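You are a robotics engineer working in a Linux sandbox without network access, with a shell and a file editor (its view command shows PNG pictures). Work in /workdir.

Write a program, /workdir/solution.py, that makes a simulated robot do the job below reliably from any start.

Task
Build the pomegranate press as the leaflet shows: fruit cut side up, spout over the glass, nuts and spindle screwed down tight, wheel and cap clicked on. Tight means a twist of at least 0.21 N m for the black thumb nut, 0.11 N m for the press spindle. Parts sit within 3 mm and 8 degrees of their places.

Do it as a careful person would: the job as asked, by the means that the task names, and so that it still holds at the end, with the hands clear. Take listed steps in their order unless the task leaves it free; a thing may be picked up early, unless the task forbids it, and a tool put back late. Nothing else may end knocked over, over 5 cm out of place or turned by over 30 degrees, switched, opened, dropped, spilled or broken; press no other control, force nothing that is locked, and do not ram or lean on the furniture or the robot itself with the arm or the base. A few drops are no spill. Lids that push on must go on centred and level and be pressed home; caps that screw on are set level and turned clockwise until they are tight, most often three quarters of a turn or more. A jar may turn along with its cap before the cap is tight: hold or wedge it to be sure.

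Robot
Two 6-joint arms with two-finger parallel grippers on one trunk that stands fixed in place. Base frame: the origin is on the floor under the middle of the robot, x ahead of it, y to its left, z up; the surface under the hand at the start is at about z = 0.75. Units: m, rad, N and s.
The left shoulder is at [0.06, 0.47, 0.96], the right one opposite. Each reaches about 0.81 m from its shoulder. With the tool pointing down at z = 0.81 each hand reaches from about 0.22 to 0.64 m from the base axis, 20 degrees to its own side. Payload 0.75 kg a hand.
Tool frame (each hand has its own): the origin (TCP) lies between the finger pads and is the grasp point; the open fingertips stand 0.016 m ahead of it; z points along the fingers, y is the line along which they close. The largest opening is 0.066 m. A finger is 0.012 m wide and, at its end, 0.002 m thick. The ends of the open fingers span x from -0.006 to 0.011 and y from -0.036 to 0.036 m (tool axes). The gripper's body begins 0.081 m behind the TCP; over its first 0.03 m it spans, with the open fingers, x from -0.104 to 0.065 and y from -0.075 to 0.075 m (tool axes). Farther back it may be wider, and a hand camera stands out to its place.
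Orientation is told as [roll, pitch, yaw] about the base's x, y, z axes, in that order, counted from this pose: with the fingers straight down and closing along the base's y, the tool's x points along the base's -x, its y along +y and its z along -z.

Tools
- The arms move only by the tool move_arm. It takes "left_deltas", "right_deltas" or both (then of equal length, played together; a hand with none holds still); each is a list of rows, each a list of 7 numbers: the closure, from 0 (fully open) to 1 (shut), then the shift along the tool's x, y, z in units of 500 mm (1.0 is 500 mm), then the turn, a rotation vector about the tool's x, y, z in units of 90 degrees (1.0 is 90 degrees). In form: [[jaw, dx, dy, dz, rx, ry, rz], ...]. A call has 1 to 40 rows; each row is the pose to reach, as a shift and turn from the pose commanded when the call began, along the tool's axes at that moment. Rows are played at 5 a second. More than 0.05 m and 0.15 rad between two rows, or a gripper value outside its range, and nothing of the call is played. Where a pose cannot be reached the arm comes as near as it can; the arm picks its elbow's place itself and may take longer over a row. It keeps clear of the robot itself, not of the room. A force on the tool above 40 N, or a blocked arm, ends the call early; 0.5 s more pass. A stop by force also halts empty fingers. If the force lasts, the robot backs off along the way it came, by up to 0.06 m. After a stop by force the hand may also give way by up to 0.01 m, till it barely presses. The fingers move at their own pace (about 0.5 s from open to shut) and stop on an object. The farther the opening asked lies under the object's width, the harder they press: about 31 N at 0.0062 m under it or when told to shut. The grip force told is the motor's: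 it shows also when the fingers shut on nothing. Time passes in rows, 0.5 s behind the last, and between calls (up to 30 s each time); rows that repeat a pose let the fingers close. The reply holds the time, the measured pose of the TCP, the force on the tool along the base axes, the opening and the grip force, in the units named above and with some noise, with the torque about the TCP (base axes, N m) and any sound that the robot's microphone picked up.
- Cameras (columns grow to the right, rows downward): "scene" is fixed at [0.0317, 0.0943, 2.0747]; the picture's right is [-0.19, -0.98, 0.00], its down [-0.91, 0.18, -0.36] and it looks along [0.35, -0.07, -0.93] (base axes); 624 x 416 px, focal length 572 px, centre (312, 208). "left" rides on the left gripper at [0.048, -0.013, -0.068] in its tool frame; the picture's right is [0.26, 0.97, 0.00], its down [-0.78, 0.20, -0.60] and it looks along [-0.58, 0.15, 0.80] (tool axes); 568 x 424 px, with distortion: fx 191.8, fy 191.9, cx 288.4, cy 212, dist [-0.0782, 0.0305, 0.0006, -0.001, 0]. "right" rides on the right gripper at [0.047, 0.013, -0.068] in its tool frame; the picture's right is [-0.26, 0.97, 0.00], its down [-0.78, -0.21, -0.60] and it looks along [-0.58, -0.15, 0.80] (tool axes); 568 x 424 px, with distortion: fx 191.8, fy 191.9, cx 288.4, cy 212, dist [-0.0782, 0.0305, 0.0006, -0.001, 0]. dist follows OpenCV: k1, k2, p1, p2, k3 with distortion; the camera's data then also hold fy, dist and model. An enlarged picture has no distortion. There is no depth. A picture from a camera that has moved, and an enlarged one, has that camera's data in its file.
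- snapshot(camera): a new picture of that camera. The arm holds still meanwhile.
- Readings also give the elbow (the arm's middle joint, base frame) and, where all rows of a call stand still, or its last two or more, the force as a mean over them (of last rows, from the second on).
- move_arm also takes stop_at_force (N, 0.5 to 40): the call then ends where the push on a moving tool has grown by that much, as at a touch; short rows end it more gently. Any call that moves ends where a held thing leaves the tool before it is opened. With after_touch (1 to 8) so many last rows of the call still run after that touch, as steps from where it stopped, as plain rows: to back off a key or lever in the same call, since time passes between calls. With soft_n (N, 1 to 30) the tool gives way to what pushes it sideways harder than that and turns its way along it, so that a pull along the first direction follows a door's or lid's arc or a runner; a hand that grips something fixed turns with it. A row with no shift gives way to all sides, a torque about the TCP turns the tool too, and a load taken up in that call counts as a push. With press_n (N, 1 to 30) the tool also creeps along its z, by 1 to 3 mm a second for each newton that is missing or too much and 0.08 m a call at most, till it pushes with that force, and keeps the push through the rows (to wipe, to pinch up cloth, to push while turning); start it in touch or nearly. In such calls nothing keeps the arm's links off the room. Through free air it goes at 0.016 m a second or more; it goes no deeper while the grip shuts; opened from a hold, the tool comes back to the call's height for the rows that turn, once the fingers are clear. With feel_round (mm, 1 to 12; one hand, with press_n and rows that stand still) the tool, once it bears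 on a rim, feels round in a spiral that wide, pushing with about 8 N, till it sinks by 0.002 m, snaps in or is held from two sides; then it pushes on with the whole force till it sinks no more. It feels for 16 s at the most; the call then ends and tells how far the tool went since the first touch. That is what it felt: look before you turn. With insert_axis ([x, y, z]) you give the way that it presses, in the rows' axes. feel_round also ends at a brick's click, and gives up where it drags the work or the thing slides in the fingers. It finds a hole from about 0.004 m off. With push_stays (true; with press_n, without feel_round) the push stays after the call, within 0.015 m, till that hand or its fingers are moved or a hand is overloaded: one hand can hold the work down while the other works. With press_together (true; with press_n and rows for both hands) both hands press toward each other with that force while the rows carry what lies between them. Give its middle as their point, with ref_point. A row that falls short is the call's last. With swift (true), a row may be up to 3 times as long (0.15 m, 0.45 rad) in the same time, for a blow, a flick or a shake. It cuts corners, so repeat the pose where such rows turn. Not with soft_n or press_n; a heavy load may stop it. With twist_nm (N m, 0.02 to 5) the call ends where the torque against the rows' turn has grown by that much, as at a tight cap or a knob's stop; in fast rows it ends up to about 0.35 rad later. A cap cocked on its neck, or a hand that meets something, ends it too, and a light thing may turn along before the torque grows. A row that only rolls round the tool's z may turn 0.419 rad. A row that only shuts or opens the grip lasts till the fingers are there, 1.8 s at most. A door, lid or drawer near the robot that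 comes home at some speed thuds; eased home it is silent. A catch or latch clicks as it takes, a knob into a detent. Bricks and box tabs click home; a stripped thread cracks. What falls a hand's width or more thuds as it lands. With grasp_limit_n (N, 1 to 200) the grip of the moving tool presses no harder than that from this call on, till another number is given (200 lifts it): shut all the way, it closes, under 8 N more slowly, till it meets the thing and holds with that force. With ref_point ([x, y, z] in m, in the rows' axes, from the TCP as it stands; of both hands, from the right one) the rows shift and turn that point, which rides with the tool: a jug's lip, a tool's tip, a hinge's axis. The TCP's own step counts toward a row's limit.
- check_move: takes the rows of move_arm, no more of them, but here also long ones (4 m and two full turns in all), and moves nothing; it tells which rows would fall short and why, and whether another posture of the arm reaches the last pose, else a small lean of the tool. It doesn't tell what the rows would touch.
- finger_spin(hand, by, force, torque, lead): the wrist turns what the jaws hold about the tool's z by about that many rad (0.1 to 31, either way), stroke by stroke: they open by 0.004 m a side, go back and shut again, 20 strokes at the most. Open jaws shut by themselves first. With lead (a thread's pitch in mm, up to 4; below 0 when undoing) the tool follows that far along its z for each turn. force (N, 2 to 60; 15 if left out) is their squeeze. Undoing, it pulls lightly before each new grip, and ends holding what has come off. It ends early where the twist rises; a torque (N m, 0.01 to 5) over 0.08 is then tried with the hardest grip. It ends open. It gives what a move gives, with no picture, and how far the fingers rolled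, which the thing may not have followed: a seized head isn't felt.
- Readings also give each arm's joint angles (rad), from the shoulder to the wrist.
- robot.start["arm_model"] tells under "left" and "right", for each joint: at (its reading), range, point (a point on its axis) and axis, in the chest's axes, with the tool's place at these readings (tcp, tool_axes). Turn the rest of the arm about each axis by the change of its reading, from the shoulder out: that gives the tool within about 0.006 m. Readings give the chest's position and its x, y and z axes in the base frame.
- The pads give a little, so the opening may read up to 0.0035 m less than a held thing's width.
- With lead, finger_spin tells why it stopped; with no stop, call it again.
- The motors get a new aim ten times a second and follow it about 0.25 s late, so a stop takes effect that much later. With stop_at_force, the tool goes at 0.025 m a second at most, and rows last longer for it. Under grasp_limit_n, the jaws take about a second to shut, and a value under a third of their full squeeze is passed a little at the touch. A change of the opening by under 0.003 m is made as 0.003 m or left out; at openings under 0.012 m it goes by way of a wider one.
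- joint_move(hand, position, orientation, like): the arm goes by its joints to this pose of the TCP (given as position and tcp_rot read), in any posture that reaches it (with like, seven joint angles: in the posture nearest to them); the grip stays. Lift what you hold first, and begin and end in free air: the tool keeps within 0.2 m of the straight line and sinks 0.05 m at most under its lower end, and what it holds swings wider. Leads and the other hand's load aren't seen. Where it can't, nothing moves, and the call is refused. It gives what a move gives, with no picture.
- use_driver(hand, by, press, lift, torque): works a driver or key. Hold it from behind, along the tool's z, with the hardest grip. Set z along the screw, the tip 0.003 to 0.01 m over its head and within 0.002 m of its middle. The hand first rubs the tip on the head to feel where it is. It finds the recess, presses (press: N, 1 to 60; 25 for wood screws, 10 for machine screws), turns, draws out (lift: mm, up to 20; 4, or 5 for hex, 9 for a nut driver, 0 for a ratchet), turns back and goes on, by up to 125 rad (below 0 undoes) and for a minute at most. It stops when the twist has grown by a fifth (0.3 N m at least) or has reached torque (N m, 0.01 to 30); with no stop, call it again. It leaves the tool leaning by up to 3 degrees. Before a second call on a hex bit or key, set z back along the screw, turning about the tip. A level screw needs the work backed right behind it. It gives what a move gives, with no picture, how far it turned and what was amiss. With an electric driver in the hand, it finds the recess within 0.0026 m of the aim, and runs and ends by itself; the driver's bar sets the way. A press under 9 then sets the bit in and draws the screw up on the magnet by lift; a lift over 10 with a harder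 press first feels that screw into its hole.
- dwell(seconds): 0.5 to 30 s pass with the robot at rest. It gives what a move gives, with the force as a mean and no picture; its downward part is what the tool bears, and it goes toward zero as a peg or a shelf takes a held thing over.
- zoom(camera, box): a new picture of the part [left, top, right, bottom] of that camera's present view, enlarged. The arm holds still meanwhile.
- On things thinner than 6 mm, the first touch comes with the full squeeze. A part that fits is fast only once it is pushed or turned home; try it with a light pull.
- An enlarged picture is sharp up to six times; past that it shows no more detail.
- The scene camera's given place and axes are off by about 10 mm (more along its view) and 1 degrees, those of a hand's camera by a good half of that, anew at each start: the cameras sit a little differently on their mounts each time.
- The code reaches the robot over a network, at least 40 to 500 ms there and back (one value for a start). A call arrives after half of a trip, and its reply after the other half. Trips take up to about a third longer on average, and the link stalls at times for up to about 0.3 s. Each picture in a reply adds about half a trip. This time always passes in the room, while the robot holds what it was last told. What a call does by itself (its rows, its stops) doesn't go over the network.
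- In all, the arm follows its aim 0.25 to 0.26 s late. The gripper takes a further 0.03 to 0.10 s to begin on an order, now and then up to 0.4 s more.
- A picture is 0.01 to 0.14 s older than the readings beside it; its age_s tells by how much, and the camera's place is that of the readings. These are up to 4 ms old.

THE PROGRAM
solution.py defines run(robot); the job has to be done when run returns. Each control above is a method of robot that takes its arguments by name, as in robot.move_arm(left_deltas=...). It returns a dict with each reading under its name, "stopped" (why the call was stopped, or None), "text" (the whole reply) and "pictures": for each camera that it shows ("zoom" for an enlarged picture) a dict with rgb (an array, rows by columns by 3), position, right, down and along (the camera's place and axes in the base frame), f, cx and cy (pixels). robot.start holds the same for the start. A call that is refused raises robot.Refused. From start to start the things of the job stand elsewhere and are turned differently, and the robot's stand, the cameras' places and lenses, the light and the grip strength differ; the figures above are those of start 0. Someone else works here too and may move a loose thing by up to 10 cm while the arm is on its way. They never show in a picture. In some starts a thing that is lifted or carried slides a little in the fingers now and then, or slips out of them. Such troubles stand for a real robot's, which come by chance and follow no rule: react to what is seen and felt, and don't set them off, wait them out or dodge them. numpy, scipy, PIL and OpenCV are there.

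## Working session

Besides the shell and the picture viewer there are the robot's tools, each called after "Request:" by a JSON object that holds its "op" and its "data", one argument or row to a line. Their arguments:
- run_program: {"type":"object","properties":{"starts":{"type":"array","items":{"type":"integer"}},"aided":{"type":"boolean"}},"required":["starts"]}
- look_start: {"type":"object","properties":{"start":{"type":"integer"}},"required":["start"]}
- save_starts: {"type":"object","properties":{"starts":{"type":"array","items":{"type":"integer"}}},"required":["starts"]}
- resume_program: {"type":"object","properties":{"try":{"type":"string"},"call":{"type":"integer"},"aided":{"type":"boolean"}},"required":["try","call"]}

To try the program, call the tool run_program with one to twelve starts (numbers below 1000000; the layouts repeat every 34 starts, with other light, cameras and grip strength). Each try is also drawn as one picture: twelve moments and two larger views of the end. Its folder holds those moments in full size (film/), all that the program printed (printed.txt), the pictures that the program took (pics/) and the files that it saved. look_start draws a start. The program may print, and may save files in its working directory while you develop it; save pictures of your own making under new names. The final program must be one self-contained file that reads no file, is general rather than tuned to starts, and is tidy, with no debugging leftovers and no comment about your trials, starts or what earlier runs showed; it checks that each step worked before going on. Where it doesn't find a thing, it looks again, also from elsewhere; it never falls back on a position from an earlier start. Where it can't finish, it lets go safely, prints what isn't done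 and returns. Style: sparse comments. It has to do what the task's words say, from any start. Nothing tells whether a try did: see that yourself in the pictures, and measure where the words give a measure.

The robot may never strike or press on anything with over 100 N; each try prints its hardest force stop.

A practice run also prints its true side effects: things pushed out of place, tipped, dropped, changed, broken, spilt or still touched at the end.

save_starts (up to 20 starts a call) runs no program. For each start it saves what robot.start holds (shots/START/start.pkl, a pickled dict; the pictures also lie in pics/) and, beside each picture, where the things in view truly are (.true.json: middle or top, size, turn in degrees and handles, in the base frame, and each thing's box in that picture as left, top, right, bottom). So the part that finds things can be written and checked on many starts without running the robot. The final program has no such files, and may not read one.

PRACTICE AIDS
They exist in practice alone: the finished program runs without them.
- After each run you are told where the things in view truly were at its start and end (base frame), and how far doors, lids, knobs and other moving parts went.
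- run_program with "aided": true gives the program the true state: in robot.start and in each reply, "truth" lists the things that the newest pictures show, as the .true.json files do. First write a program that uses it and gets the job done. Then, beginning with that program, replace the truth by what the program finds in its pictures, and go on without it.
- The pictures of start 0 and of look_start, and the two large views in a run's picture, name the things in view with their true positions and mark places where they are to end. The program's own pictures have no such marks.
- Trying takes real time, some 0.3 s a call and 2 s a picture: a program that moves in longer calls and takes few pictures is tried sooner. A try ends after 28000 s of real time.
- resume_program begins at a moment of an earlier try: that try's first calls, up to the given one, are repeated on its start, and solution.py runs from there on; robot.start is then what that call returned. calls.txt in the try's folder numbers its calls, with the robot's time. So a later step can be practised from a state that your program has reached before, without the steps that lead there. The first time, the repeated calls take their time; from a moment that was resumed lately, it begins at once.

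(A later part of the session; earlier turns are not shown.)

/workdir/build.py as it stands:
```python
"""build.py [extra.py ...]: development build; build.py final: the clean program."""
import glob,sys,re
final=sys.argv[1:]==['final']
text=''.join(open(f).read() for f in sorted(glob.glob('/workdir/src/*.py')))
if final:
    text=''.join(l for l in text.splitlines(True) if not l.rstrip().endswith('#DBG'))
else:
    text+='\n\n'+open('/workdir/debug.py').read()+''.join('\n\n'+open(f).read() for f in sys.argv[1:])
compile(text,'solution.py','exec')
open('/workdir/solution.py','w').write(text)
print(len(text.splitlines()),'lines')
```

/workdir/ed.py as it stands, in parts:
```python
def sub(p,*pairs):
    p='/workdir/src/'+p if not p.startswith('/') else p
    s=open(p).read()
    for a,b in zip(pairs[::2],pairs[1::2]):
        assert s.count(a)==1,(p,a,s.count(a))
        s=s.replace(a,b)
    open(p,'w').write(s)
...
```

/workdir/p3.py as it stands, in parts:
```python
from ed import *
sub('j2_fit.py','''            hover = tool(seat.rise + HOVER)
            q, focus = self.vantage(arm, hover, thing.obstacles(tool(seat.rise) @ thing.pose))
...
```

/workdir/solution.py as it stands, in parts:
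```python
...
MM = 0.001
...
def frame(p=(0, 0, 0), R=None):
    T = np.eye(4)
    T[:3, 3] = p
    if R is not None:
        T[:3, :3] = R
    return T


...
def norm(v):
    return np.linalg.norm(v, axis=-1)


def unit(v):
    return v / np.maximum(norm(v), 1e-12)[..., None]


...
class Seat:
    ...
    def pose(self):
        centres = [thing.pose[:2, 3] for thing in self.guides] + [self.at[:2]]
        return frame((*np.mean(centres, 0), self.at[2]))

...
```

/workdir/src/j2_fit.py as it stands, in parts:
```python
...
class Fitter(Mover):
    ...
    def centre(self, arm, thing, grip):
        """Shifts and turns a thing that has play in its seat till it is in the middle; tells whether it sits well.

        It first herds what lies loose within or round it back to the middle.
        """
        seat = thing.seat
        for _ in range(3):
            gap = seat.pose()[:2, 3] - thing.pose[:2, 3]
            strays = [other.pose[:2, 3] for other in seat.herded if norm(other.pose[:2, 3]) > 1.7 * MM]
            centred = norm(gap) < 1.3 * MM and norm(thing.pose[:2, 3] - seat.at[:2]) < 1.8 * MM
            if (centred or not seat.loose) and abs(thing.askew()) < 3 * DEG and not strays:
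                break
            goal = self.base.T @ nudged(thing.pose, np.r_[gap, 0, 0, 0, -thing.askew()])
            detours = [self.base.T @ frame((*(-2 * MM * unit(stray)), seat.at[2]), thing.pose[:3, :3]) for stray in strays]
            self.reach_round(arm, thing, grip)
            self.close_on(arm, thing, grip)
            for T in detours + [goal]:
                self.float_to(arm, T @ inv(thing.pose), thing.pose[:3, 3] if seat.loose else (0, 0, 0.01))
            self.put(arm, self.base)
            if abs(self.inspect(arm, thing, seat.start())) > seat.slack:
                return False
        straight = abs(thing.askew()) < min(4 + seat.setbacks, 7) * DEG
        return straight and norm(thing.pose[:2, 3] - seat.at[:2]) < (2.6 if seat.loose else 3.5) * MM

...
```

Request:
{"op": "run_program", "data": {
  "starts": [162,166,127,140],
  "aided": true
}}

```text
start 162: the program crashed; ended at 1276 s after 859 calls; force stops 0; side effects: none; picture: runs/063_start162/film.png
truly, at the start (base frame, m): red press base middle [0.506, -0.062, 0.846], turned -82.0 degrees; small juice glass middle [0.323, -0.02, 0.771], turned -69.0 degrees; small steel strainer middle [0.339, -0.101, 0.761], turned -100.0 degrees; steel juice pan middle [0.554, 0.128, 0.76], turned -88.0 degrees; white drain disc middle [0.462, 0.277, 0.754], turned -47.0 degrees; pomegranate half middle [0.369, 0.114, 0.763], turned -170.0 degrees; perforated press basket middle [0.59, 0.274, 0.775], turned 138.0 degrees; black press plate middle [0.333, 0.205, 0.765], turned -130.0 degrees; red crossbar middle [0.417, -0.302, 0.763], turned -83.0 degrees; press column middle [0.544, -0.219, 0.83], turned -92.0 degrees; brass washer middle [0.49, -0.232, 0.77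], turned -92.0 degrees; press column middle [0.541, -0.274, 0.83], turned -92.0 degrees; brass washer middle [0.488, -0.292, 0.77], turned -92.0 degrees; black thumb nut middle [0.288, -0.232, 0.758], turned 94.0 degrees; black thumb nut middle [0.36, -0.183, 0.758], turned -1.0 degrees; press spindle middle [0.58, -0.302, 0.764], turned -40.0 degrees
truly, at the end (base frame, m): red press base middle [0.351, -0.04, 0.846], turned -89.0 degrees; small juice glass middle [0.296, -0.041, 0.787], turned -69.0 degrees; small steel strainer middle [0.296, -0.041, 0.806], turned -116.0 degrees; steel juice pan middle [0.363, -0.041, 0.832], turned -88.0 degrees; white drain disc middle [0.38, -0.04, 0.83], turned -50.0 degrees; pomegranate half middle [0.379, -0.041, 0.848], turned -172.0 degrees; perforated press basket middle [0.379, -0.04, 0.851], turned 141.0 degrees; black press plate middle [0.379, -0.04, 0.877], turned -83.0 degrees; red crossbar middle [0.38, -0.04, 0.919], turned -89.0 degrees; press column middle [0.38, -0.112, 0.836], turned -96.0 degrees; brass washer middle [0.49, -0.232, 0.77], turned -92.0 degrees; press column middle [0.379, 0.033, 0.836], turned -126.0 degrees; brass washer middle [0.488, -0.292, 0.77], turned -92.0 degrees; black thumb nut middle [0.288, -0.232, 0.758], turned 94.0 degrees; black thumb nut middle [0.36, -0.183, 0.758], turned -1.0 degrees; press spindle middle [0.58, -0.302, 0.765], turned -41.0 degrees
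Traceback (most recent call last):
  File "solution.py", line 3138, in run
    raise SystemError('practice only')
SystemError: practice only

start 166: the program crashed; ended at 1352 s after 869 calls; force stops 0; side effects: none; picture: runs/063_start166/film.png
truly, at the start (base frame, m): red press base middle [0.507, 0.116, 0.846], turned -92.0 degrees; small juice glass middle [0.354, 0.208, 0.771], turned 67.0 degrees; small steel strainer middle [0.357, 0.121, 0.761], turned -115.0 degrees; steel juice pan middle [0.619, 0.294, 0.76], turned -93.0 degrees; white drain disc middle [0.474, 0.331, 0.754], turned -96.0 degrees; pomegranate half middle [0.353, 0.343, 0.763], turned -73.0 degrees; perforated press basket middle [0.568, 0.459, 0.775], turned 74.0 degrees; black press plate middle [0.402, 0.437, 0.765], turned -33.0 degrees; red crossbar middle [0.406, -0.121, 0.763], turned -89.0 degrees; press column middle [0.54, -0.044, 0.83], turned -87.0 degrees; brass washer middle [0.488, -0.062, 0.77], turned -87.0 degrees; press column middle [0.543, -0.099, 0.83], turned -87.0 degrees; brass washer middle [0.491, -0.122, 0.77], turned -87.0 degrees; black thumb nut middle [0.337, -0.257, 0.758], turned 0.0 degrees; black thumb nut middle [0.354, -0.083, 0.758], turned 84.0 degrees; press spindle middle [0.454, -0.165, 0.764], turned 148.0 degrees
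truly, at the end (base frame, m): red press base middle [0.348, 0.099, 0.846], turned -90.0 degrees; small juice glass middle [0.293, 0.099, 0.787], turned 69.0 degrees; small steel strainer middle [0.294, 0.098, 0.806], turned -113.0 degrees; steel juice pan middle [0.36, 0.1, 0.832], turned -89.0 degrees; white drain disc middle [0.377, 0.101, 0.83], turned -125.0 degrees; pomegranate half middle [0.377, 0.102, 0.848], turned -77.0 degrees; perforated press basket middle [0.377, 0.1, 0.851], turned 75.0 degrees; black press plate middle [0.376, 0.1, 0.877], turned -31.0 degrees; red crossbar middle [0.377, 0.1, 0.919], turned -90.0 degrees; press column middle [0.377, 0.171, 0.836], turned -123.0 degrees; black thumb nut middle [0.337, -0.257, 0.758], turned 0.0 degrees; black thumb nut middle [0.354, -0.083, 0.758], turned 84.0 degrees; press spindle middle [0.454, -0.165, 0.764], turned 148.0 degrees; black hand wheel middle [0.326, -0.184, 0.76], turned -166.0 degrees; red centre cap middle [0.642, -0.047, 0.757], turned -44.0 degrees; peg board middle [0.519, -0.12, 0.767], turned -87.0 degrees
Setback with the disc: the disc is not where it was
Traceback (most recent call last):
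  File "solution.py", line 3138, in run
    raise SystemError('practice only')
SystemError: practice only

start 127: the program crashed; ended at 1269 s after 895 calls; force stops 0; side effects: none; picture: runs/063_start127/film.png
truly, at the start (base frame, m): red press base middle [0.519, -0.053, 0.846], turned -100.0 degrees; small juice glass middle [0.374, 0.034, 0.771], turned 159.0 degrees; small steel strainer middle [0.37, -0.074, 0.761], turned -20.0 degrees; steel juice pan middle [0.581, 0.132, 0.76], turned -97.0 degrees; white drain disc middle [0.36, 0.314, 0.754], turned 156.0 degrees; pomegranate half middle [0.326, 0.157, 0.763], turned 71.0 degrees; perforated press basket middle [0.51, 0.314, 0.775], turned 88.0 degrees; black press plate middle [0.46, 0.202, 0.765], turned -98.0 degrees; red crossbar middle [0.416, -0.277, 0.763], turned -96.0 degrees; press column middle [0.615, -0.233, 0.83], turned -112.0 degrees; brass washer middle [0.56, -0.227, 0.77], turned -112.0 degrees; press column middle [0.594, -0.284, 0.83], turned -112.0 degrees; brass washer middle [0.538, -0.283, 0.77], turned -112.0 degrees; black thumb nut middle [0.357, -0.154, 0.758], turned 105.0 degrees; black thumb nut middle [0.296, -0.255, 0.758], turned -95.0 degrees; press spindle middle [0.503, -0.384, 0.765], turned -132.0 degrees
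truly, at the end (base frame, m): red press base middle [0.341, -0.042, 0.846], turned -95.0 degrees; small juice glass middle [0.285, -0.038, 0.787], turned 157.0 degrees; small steel strainer middle [0.285, -0.037, 0.806], turned -22.0 degrees; steel juice pan middle [0.352, -0.043, 0.832], turned -95.0 degrees; white drain disc middle [0.37, -0.045, 0.83], turned 164.0 degrees; pomegranate half middle [0.371, -0.046, 0.848], turned 128.0 degrees; perforated press basket middle [0.369, -0.045, 0.851], turned 85.0 degrees; black press plate middle [0.37, -0.045, 0.877], turned -87.0 degrees; red crossbar middle [0.369, -0.044, 0.919], turned -95.0 degrees; press column middle [0.363, -0.116, 0.836], turned -117.0 degrees; brass washer middle [0.56, -0.227, 0.77], turned -112.0 degrees; press column middle [0.375, 0.028, 0.836], turned -135.0 degrees; brass washer middle [0.537, -0.283, 0.77], turned -112.0 degrees; black thumb nut middle [0.296, -0.173, 0.758], turned 105.0 degrees; black thumb nut middle [0.296, -0.255, 0.758], turned -95.0 degrees; press spindle middle [0.503, -0.384, 0.765], turned -127.0 degrees
Traceback (most recent call last):
  File "solution.py", line 3138, in run
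    raise SystemError('practice only')
SystemError: practice only

start 140: the program crashed; ended at 1492 s after 821 calls; force stops 0; side effects: none; picture: runs/063_start140/film.png
truly, at the start (base frame, m): red press base middle [0.479, -0.012, 0.846], turned -93.0 degrees; small juice glass middle [0.309, 0.184, 0.771], turned -28.0 degrees; small steel strainer middle [0.322, 0.01, 0.761], turned 88.0 degrees; steel juice pan middle [0.59, 0.162, 0.76], turned -95.0 degrees; white drain disc middle [0.448, 0.35, 0.754], turned -121.0 degrees; pomegranate half middle [0.332, 0.29, 0.763], turned 89.0 degrees; perforated press basket middle [0.467, 0.23, 0.775], turned -179.0 degrees; black press plate middle [0.655, 0.338, 0.765], turned -13.0 degrees; red crossbar middle [0.415, -0.224, 0.763], turned -88.0 degrees; press column middle [0.545, -0.16, 0.83], turned -90.0 degrees; brass washer middle [0.492, -0.175, 0.77], turned -90.0 degrees; press column middle [0.545, -0.215, 0.83], turned -90.0 degrees; brass washer middle [0.492, -0.235, 0.77], turned -90.0 degrees; black thumb nut middle [0.386, 0.124, 0.758], turned 27.0 degrees; black thumb nut middle [0.621, -0.121, 0.758], turned -128.0 degrees; press spindle middle [0.429, -0.349, 0.762], turned 20.0 degrees
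truly, at the end (base frame, m): red press base middle [0.356, 0.05, 0.846], turned -88.0 degrees; small juice glass middle [0.302, 0.049, 0.787], turned -27.0 degrees; small steel strainer middle [0.302, 0.049, 0.806], turned 89.0 degrees; steel juice pan middle [0.368, 0.05, 0.832], turned -89.0 degrees; white drain disc middle [0.386, 0.049, 0.83], turned -120.0 degrees; pomegranate half middle [0.386, 0.049, 0.848], turned 90.0 degrees; perforated press basket middle [0.385, 0.05, 0.851], turned -176.0 degrees; black press plate middle [0.385, 0.051, 0.877], turned -11.0 degrees; red crossbar middle [0.385, 0.051, 0.919], turned -88.0 degrees; press column middle [0.387, -0.021, 0.836], turned -80.0 degrees; brass washer middle [0.492, -0.175, 0.77], turned -90.0 degrees; brass washer middle [0.492, -0.235, 0.77], turned -90.0 degrees; black thumb nut middle [0.393, 0.245, 0.758], turned 25.0 degrees; black thumb nut middle [0.621, -0.121, 0.758], turned -128.0 degrees; press spindle middle [0.429, -0.349, 0.762], turned 20.0 degrees; black hand wheel middle [0.332, -0.205, 0.76], turned 24.0 degrees
Traceback (most recent call last):
  File "solution.py", line 3138, in run
    raise SystemError('practice only')
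SystemError: practice only
```

```bash
cd /workdir && python build.py final; for d in runs/063_*; do echo == $d; grep -h "^LEEWAY col" $d/log.txt | tr '\n' ' '; echo; sed -n '/^TRUE UP/,$p' $d/log.txt | grep "^TRUE UP\|^TRACE\|^KNOCKED\|^MENDED\|^seated plate\|^watched basket\|^TROUBLE\|^ENDED" | cut -c1-130; done
```

```text
2965 lines
== runs/063_start127
LEEWAY column 0.012 LEEWAY column 0.0 
TRUE UP
seated plate -0.2 yaw 0.0 at [  1.5  -0.  112. ] TRUE [ 1.5 -0.3] foot 112 tilt 0 yaw 8.0
watched basket at [ 0.5 -0.9 76. ] TRUE [ 0.6 -1.3] foot 76 tilt 0 yaw 178.0
TRACE ba 1,-1 | di 1,-1 | gl 1,-1 | ha 1,-0 | pa 1,-0 y0 | pl 2,-0 | st 1,-1
KNOCKED
TRACE ba 3,1 | di 2,-0 | gl 1,-1 | ha 1,1 | pa 1,-0 y0 | pl 5,1 | st -0,-1
seated plate -0.4 yaw 0.0 at [  5.1   1.1 112. ] TRUE [5.4 1.1] foot 112 tilt 0 yaw 8.0
watched basket at [ 3.6  0.9 76. ] TRUE [3.4 0.9] foot 76 tilt 0 yaw 179.0
seated plate -0.3 yaw 0.0 at [  1.7  -0.3 112. ] TRUE [ 1.6 -1.3] foot 112 tilt 0 yaw 8.0
watched basket at [ 0.8 -0.3 76. ] TRUE [ 0.5 -0.3] foot 76 tilt 0 yaw -180.0
seated plate -0.2 yaw 0.0 at [  0.    0.3 112. ] TRUE [ 0.5 -0.3] foot 112 tilt 0 yaw 8.0
watched basket at [ 1.3 -0.4 76. ] TRUE [ 1.5 -0.3] foot 76 tilt 0 yaw -180.0
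MENDED
TRACE ba 2,-0 | di 1,-0 | gl 1,-1 | ha 0,1 | pa 1,-0 y0 | pl 1,-0 | st -0,-1
KNOCKED
TRACE ba -1,3 | di 0,1 | gl 1,-1 | ha 0,2 | pa 1,-0 y0 | pl -1,4 | st -0,-1
seated plate -0.5 yaw 0.0 at [ -1.   4. 112.] TRUE [-0.8  3.6] foot 112 tilt 0 yaw 8.0
watched basket at [-0.6  2.5 76. ] TRUE [-0.7  2.6] foot 76 tilt 0 yaw -180.0
seated plate -0.5 yaw 0.0 at [  1.1   0.6 112. ] TRUE [0.5 0.7] foot 112 tilt 0 yaw 8.0
watched basket at [ 0.3  0.3 76. ] TRUE [ 0.5 -0.3] foot 76 tilt 0 yaw -180.0
MENDED
TRACE ba 1,-0 | di 0,1 | gl 1,-1 | ha 1,2 | pa 0,-0 y0 | pl 0,1 | st -0,-1
TRACE ba 1,-0 | cr -0,-0 | di 0,1 | gl 1,-1 | ha 1,2 | pa 0,-0 y0 | pl 0,1 | st -0,-1
ENDED ['step2'] SystemError('stop') 3116
== runs/063_start140
LEEWAY column 0.018000000000000002 LEEWAY column 0.0 
TRUE UP
seated plate -0.2 yaw 0.0 at [ -0.3  -0.6 112. ] TRUE [-0.  -0.5] foot 112 tilt 0 yaw 76.0
watched basket at [ 0.2  0.3 76. ] TRUE [0.  0.5] foot 76 tilt 0 yaw -90.0
TRACE ba 0,1 | di 0,1 | gl -1,1 | ha 1,1 | pa -0,1 y-1 | pl -0,-0 | st -1,1
KNOCKED
TRACE ba 3,1 | di 2,1 | gl -1,1 | ha 3,1 | pa 1,0 y-1 | pl 5,2 | st -1,1
seated plate -0.2 yaw 0.0 at [  4.7   2.3 112. ] TRUE [5.1 2.3] foot 112 tilt 0 yaw 76.0
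watched basket at [ 3.2  1.6 76. ] TRUE [3.  1.4] foot 76 tilt 0 yaw -89.0
seated plate -0.4 yaw 0.0 at [  2.7   0.9 112. ] TRUE [3.  1.4] foot 112 tilt 0 yaw 76.0
watched basket at [ 1.3  0.1 76. ] TRUE [2.  0.4] foot 76 tilt 0 yaw -88.0
seated plate -0.3 yaw 0.0 at [  0.8   0.4 112. ] TRUE [1.  0.5] foot 112 tilt 0 yaw 76.0
watched basket at [ 2.4  0.4 76. ] TRUE [3.  0.4] foot 76 tilt 0 yaw -89.0
seated plate -0.4 yaw 0.0 at [  1.4  -0.5 112. ] TRUE [ 2.  -0.6] foot 112 tilt 0 yaw 76.0
watched basket at [-0.  -0.4 76. ] TRUE [-0.  -0.5] foot 76 tilt 0 yaw -88.0
MENDED
TRACE ba -0,-0 | di 1,0 | gl -1,1 | ha 2,0 | pa 1,0 y-1 | pl 2,-1 | st -1,1
KNOCKED
TRACE ba 4,1 | di 2,1 | gl -1,1 | ha 3,1 | pa 1,0 y-1 | pl 5,2 | st -1,1
seated plate -0.2 yaw 0.0 at [  4.3   1.8 112. ] TRUE [5.1 2.3] foot 112 tilt 0 yaw 77.0
watched basket at [ 3.3  1.4 76. ] TRUE [4.  1.4] foot 76 tilt 0 yaw -88.0
seated plate 0.1 yaw 0.0 at [  1.6   1.1 112. ] TRUE [2.  1.4] foot 112 tilt 0 yaw 77.0
watched basket at [ 0.   0.6 76. ] TRUE [0.  0.5] foot 76 tilt 0 yaw -88.0
seated plate -0.3 yaw 0.0 at [ -0.1   0.6 112. ] TRUE [0.  0.5] foot 112 tilt 0 yaw 77.0
watched basket at [ 0.2  0.8 76. ] TRUE [1.  0.5] foot 76 tilt 0 yaw -88.0
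MENDED
TRACE ba 1,0 | di 2,1 | gl -1,1 | ha 2,1 | pa 1,0 y-1 | pl 0,1 | st -1,1
TRACE ba 1,0 | cr 0,1 | di 2,1 | gl -1,1 | ha 2,1 | pa 1,0 y-1 | pl 0,1 | st -1,1
ENDED ['step2'] SystemError('stop') 3116
== runs/063_start162
LEEWAY column 0.012 LEEWAY column 0.036000000000000004 LEEWAY column 0.0 
TRUE UP
seated plate -0.4 yaw 0.0 at [  1.5  -0.3 112. ] TRUE [ 1.5 -0.5] foot 112 tilt 0 yaw 5.0
watched basket at [ 0.5 -0.4 76. ] TRUE [ 0.5 -0.5] foot 76 tilt 0 yaw -132.0
TRACE ba 0,-1 | di 1,-1 | gl 0,-0 | ha 1,-1 | pa 1,0 y1 | pl 1,-1 | st 0,-0
KNOCKED
TRACE ba 3,0 | di 2,0 | gl 0,-0 | ha 1,-1 | pa 1,0 y1 | pl 4,2 | st 0,-0
seated plate -0.1 yaw 0.0 at [  3.4   2.  112. ] TRUE [3.5 2.4] foot 112 tilt 0 yaw 6.0
watched basket at [ 2.6  0.9 76. ] TRUE [2.5 0.5] foot 76 tilt 0 yaw -132.0
seated plate -0.1 yaw 0.0 at [  2.  -0. 112.] TRUE [2.5 0.5] foot 112 tilt 0 yaw 6.0
watched basket at [ 0.7  0.4 76. ] TRUE [1.5 0.5] foot 76 tilt 0 yaw -131.0
seated plate -0.2 yaw 0.0 at [ -0.1   1.  112. ] TRUE [0.5 1.5] foot 112 tilt 0 yaw 6.0
watched basket at [ 0.8  0.2 76. ] TRUE [1.5 0.5] foot 76 tilt 0 yaw -131.0
MENDED
TRACE ba 2,0 | di 2,0 | gl 0,-0 | ha 2,0 | pa 1,0 y1 | pl 1,1 | st 0,-0
KNOCKED
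TRACE ba 3,-2 | di 2,-1 | gl 0,-0 | ha 1,-2 | pa 2,-1 y1 | pl 4,-2 | st 0,-0
seated plate -0.4 yaw 0.0 at [  4.8  -2.  112. ] TRUE [ 4.5 -1.6] foot 112 tilt 0 yaw 6.0
watched basket at [ 3.7 -1.4 76. ] TRUE [ 3.5 -1.6] foot 76 tilt 0 yaw -131.0
seated plate -0.2 yaw 0.0 at [  0.2  -0.4 112. ] TRUE [ 0.5 -0.5] foot 112 tilt 0 yaw 6.0
watched basket at [ 1.3 -1.3 76. ] TRUE [ 1.5 -1.5] foot 76 tilt 0 yaw -130.0
seated plate -0.4 yaw 0.0 at [  0.4  -0.3 112. ] TRUE [ 0.5 -0.5] foot 112 tilt 0 yaw 6.0
watched basket at [ 0.1 -0.6 76. ] TRUE [ 0.5 -0.5] foot 76 tilt 0 yaw -130.0
MENDED
TRACE ba 0,-1 | di 1,0 | gl 0,-0 | ha 1,-1 | pa 1,0 y1 | pl 0,-1 | st 0,-0
TRACE ba 0,-1 | cr 1,0 | di 1,0 | gl 0,-0 | ha 1,-1 | pa 1,0 y1 | pl 0,-1 | st 0,-0
ENDED ['step2'] SystemError('stop') 3116
== runs/063_start166
LEEWAY column 0.0 LEEWAY column 0.0 
TRUE UP
seated plate -0.2 yaw 0.0 at [ -0.7  -0.5 112. ] TRUE [-1.  -0.5] foot 112 tilt 0 yaw 59.0
watched basket at [ 0.3  0.7 76. ] TRUE [0.  0.5] foot 76 tilt 0 yaw 166.0
TRACE ba 0,1 | di -1,-1 | gl -0,1 | ha -2,1 | pa -0,-1 y1 | pl -1,-1 | st 1,1
KNOCKED
TRACE ba -3,3 | di -2,1 | gl -0,1 | ha -3,1 | pa -1,0 y1 | pl -4,4 | st 1,1
seated plate -0.5 yaw 0.0 at [ -4.3   2.9 112. ] TRUE [-4.   3.5] foot 112 tilt 0 yaw 59.0
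watched basket at [-3.3  1.8 76. ] TRUE [-3.   2.5] foot 76 tilt 0 yaw 165.0
seated plate -0.2 yaw 0.0 at [  0.6   1.2 112. ] TRUE [0.  1.5] foot 112 tilt 0 yaw 59.0
watched basket at [-0.1 -0.2 76. ] TRUE [0.  0.5] foot 76 tilt 0 yaw 166.0
seated plate -0.3 yaw 0.0 at [ -1.1   0.3 112. ] TRUE [-1.   0.5] foot 112 tilt 0 yaw 59.0
watched basket at [ 0.4  0.4 76. ] TRUE [0.  0.5] foot 76 tilt 0 yaw 166.0
seated plate -0.3 yaw 0.0 at [  0.3   0.7 112. ] TRUE [0.  1.5] foot 112 tilt 0 yaw 59.0
watched basket at [ 0.2  0.4 76. ] TRUE [0.  0.5] foot 76 tilt 0 yaw 166.0
MENDED
TRACE ba 0,1 | di -1,1 | gl -0,1 | ha -2,1 | pa -1,0 y1 | pl 0,2 | st 1,1
KNOCKED
TRACE ba -3,-2 | di -2,-1 | gl -0,1 | ha -3,-1 | pa -1,0 y1 | pl -5,-3 | st 1,1
seated plate -0.1 yaw 0.0 at [ -4.6  -2.1 112. ] TRUE [-5.  -2.5] foot 112 tilt 0 yaw 59.0
watched basket at [-3.3 -1.8 76. ] TRUE [-3.  -1.5] foot 76 tilt 0 yaw 166.0
seated plate -0.3 yaw 0.0 at [ -2.5  -1.1 112. ] TRUE [-3.  -1.5] foot 112 tilt 0 yaw 59.0
watched basket at [-2. -1. 76.] TRUE [-2.  -0.5] foot 76 tilt 0 yaw 166.0
seated plate -0.7 yaw 0.0 at [ -0.9  -0.5 112. ] TRUE [-1.  -0.5] foot 112 tilt 0 yaw 59.0
watched basket at [-0.4  0.4 76. ] TRUE [-1.   0.5] foot 76 tilt 0 yaw 165.0
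MENDED
TRACE ba -1,1 | di -2,1 | gl -0,1 | ha -3,1 | pa -1,0 y1 | pl -1,-1 | st 1,1
TRACE ba -1,1 | cr -1,1 | di -2,1 | gl -0,-0 | ha -3,1 | pa -1,0 y1 | pl -1,-1 | st 1,1
ENDED ['step2'] SystemError('stop') 3116
```

```bash
cd /workdir && cat > p1.py <<'EOF'
from ed import *
sub('j2_fit.py',
'''            strays = [other.pose[:2, 3] for other in seat.herded if norm(other.pose[:2, 3]) > 1.7 * MM]
''',
'''            strays = [other for other in seat.herded if norm(other.pose[:2, 3]) > 1.7 * MM]
''',
'''            detours = [self.base.T @ frame((*(-2 * MM * unit(stray)), seat.at[2]), thing.pose[:3, :3]) for stray in strays]
''',
'''            pushes = [-(3 if other.seat.ringed else 2) * MM * unit(other.pose[:2, 3]) for other in strays]
            detours = [self.base.T @ frame((*push, seat.at[2]), thing.pose[:3, :3]) for push in pushes]
''')
EOF
python p1.py && python build.py final && diff final_060.py solution.py | grep '^>' ; awk '{ if (length>m) m=length } END {print m}' solution.py final_060.py; python -m pyflakes solution.py 2>&1 | head; cp solution.py final_064.py; cp -r src src_064; rm -rf runs/06[123]_*/pics
```

```text
2966 lines
>     "cap": ([(10.5, 11.9), (10.4, 0)], "red", 4, 9.5, 9),
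>             blockers, foot = self.blockers(arm, thing), frame((*thing.middle[:2], TABLE))
>             fit = locate_fallen(view, blockers, kind, thing.middle, yaws)
>             upright = locate([(view, blockers)], kind.shape, foot, spread([8, 8, 1.5], [0.3, 0.3, 0.01]))
>             if upright.score > max(fit.score + 0.15, 0.45):
>                 thing.T = level(upright.T, upright.T[2, 3])
>                 return math.inf
>         """Looks closely at a thing that seems to lie on its side, since that and its direction are hard to tell from afar."""
>     def easiest_grip(self, thing):
>         """The arm and the grip by which a thing is best taken where it is, or None."""
>         source = self.source(thing)
>         options = [(price, (arm, (azimuth, *hold))) for hold, arm in itertools.product(holds(thing, thing.T), self.arms)
>                    for price, azimuth in source.options(arm, hold)]
>         return min(options, key=lambda option: option[0], default=(0, None))[1]
> 
>         easiest, kind = self.easiest_grip(thing), KINDS[thing.name]
>         if easiest is None:
>         giver, grip = easiest
>             spare = tool(entry)[2, 3] + least - arm.T[2, 3]
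>             if spare < 0 or not seat.tender and self.has_yielded(arm, spare):
>         end, within = (FLOAT, 2.8 * MM) if seat.loose else (self.leeway(arm, tool), np.clip(seat.rise / 3, 3 * MM, 7.5 * MM))
>     def has_yielded(self, arm, spare):
>         """Tells whether the held thing has turned in the fingers, or slid up by more than `spare`, instead of going in."""
>         return fit.score < 0.2 or tilt_of(fit.T) > 15 * DEG or fit.T[2, 3] - arm.held.T[2, 3] > spare
> 
>     def leeway(self, arm, tool):
>         """How far the held thing has to slide down its rod by itself, for the fingers to keep off the unfastened parts."""
>         loose = np.vstack([t.obstacles() for t in self.assembly(self.base)[1] if t.name in UNFASTENED])
>         tips = finger_points(arm.held.kind.ajar)
>         return next((h for h in np.arange(15) * 3 * MM if distances(apply(tool(h), tips), loose).min() > 7 * MM), 0.045)
>             strays = [other for other in seat.herded if norm(other.pose[:2, 3]) > 1.7 * MM]
>             pushes = [-(3 if other.seat.ringed else 2) * MM * unit(other.pose[:2, 3]) for other in strays]
>             detours = [self.base.T @ frame((*push, seat.at[2]), thing.pose[:3, :3]) for push in pushes]
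>     def true_up(self, thing):
>         """Looks whether a thing on the axis, or what stands round it, has been pushed aside since, and centres it again."""
>         seat, easiest = thing.seat, self.easiest_grip(thing)
>         if easiest is None:
>             raise Trouble(f"no hand can get at the {thing.name}")
>         arm, grip = easiest
>         self.travel(arm, self.lookout(arm, thing.T @ grip_pose(thing.kind, *grip), 0.05, thing))
>         flat = abs(self.inspect(arm, thing, seat.start())) < seat.slack
>         aside = any(norm(t.pose[:2, 3]) > 2.6 * MM for t in (thing, *seat.herded))
>         if not flat or aside and not self.centre(arm, thing, grip):
>             raise Trouble(f"the {thing.name} no longer sits right")
> 
>     A part that clicks on rests `click` too high till it is pressed home. The parts that it `bars` can't be got at after it.
>     def __init__(self, name, at, rise, over=(), loose=False, thread=None, click=0, bars=()):
>         self.over, self.loose, self.thread, self.click, self.bars = over, loose, thread, click * MM, list(bars)
>             Seat("crossbar", (0, 0, 155.8), 36.4, bars=["plate"]),
>         while seat.bars and seat.setbacks < 2:
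>             self.true_up(self.named(seat.bars[-1])[0])
>             seat.bars.pop()
>     undone = [seat for seat in builder.done if not seat.is_filled()] + builder.to_do
>     if undone:
>         print("Not done:", ", ".join(seat.name for seat in undone))
135
python3.13: No module named pyflakes
```

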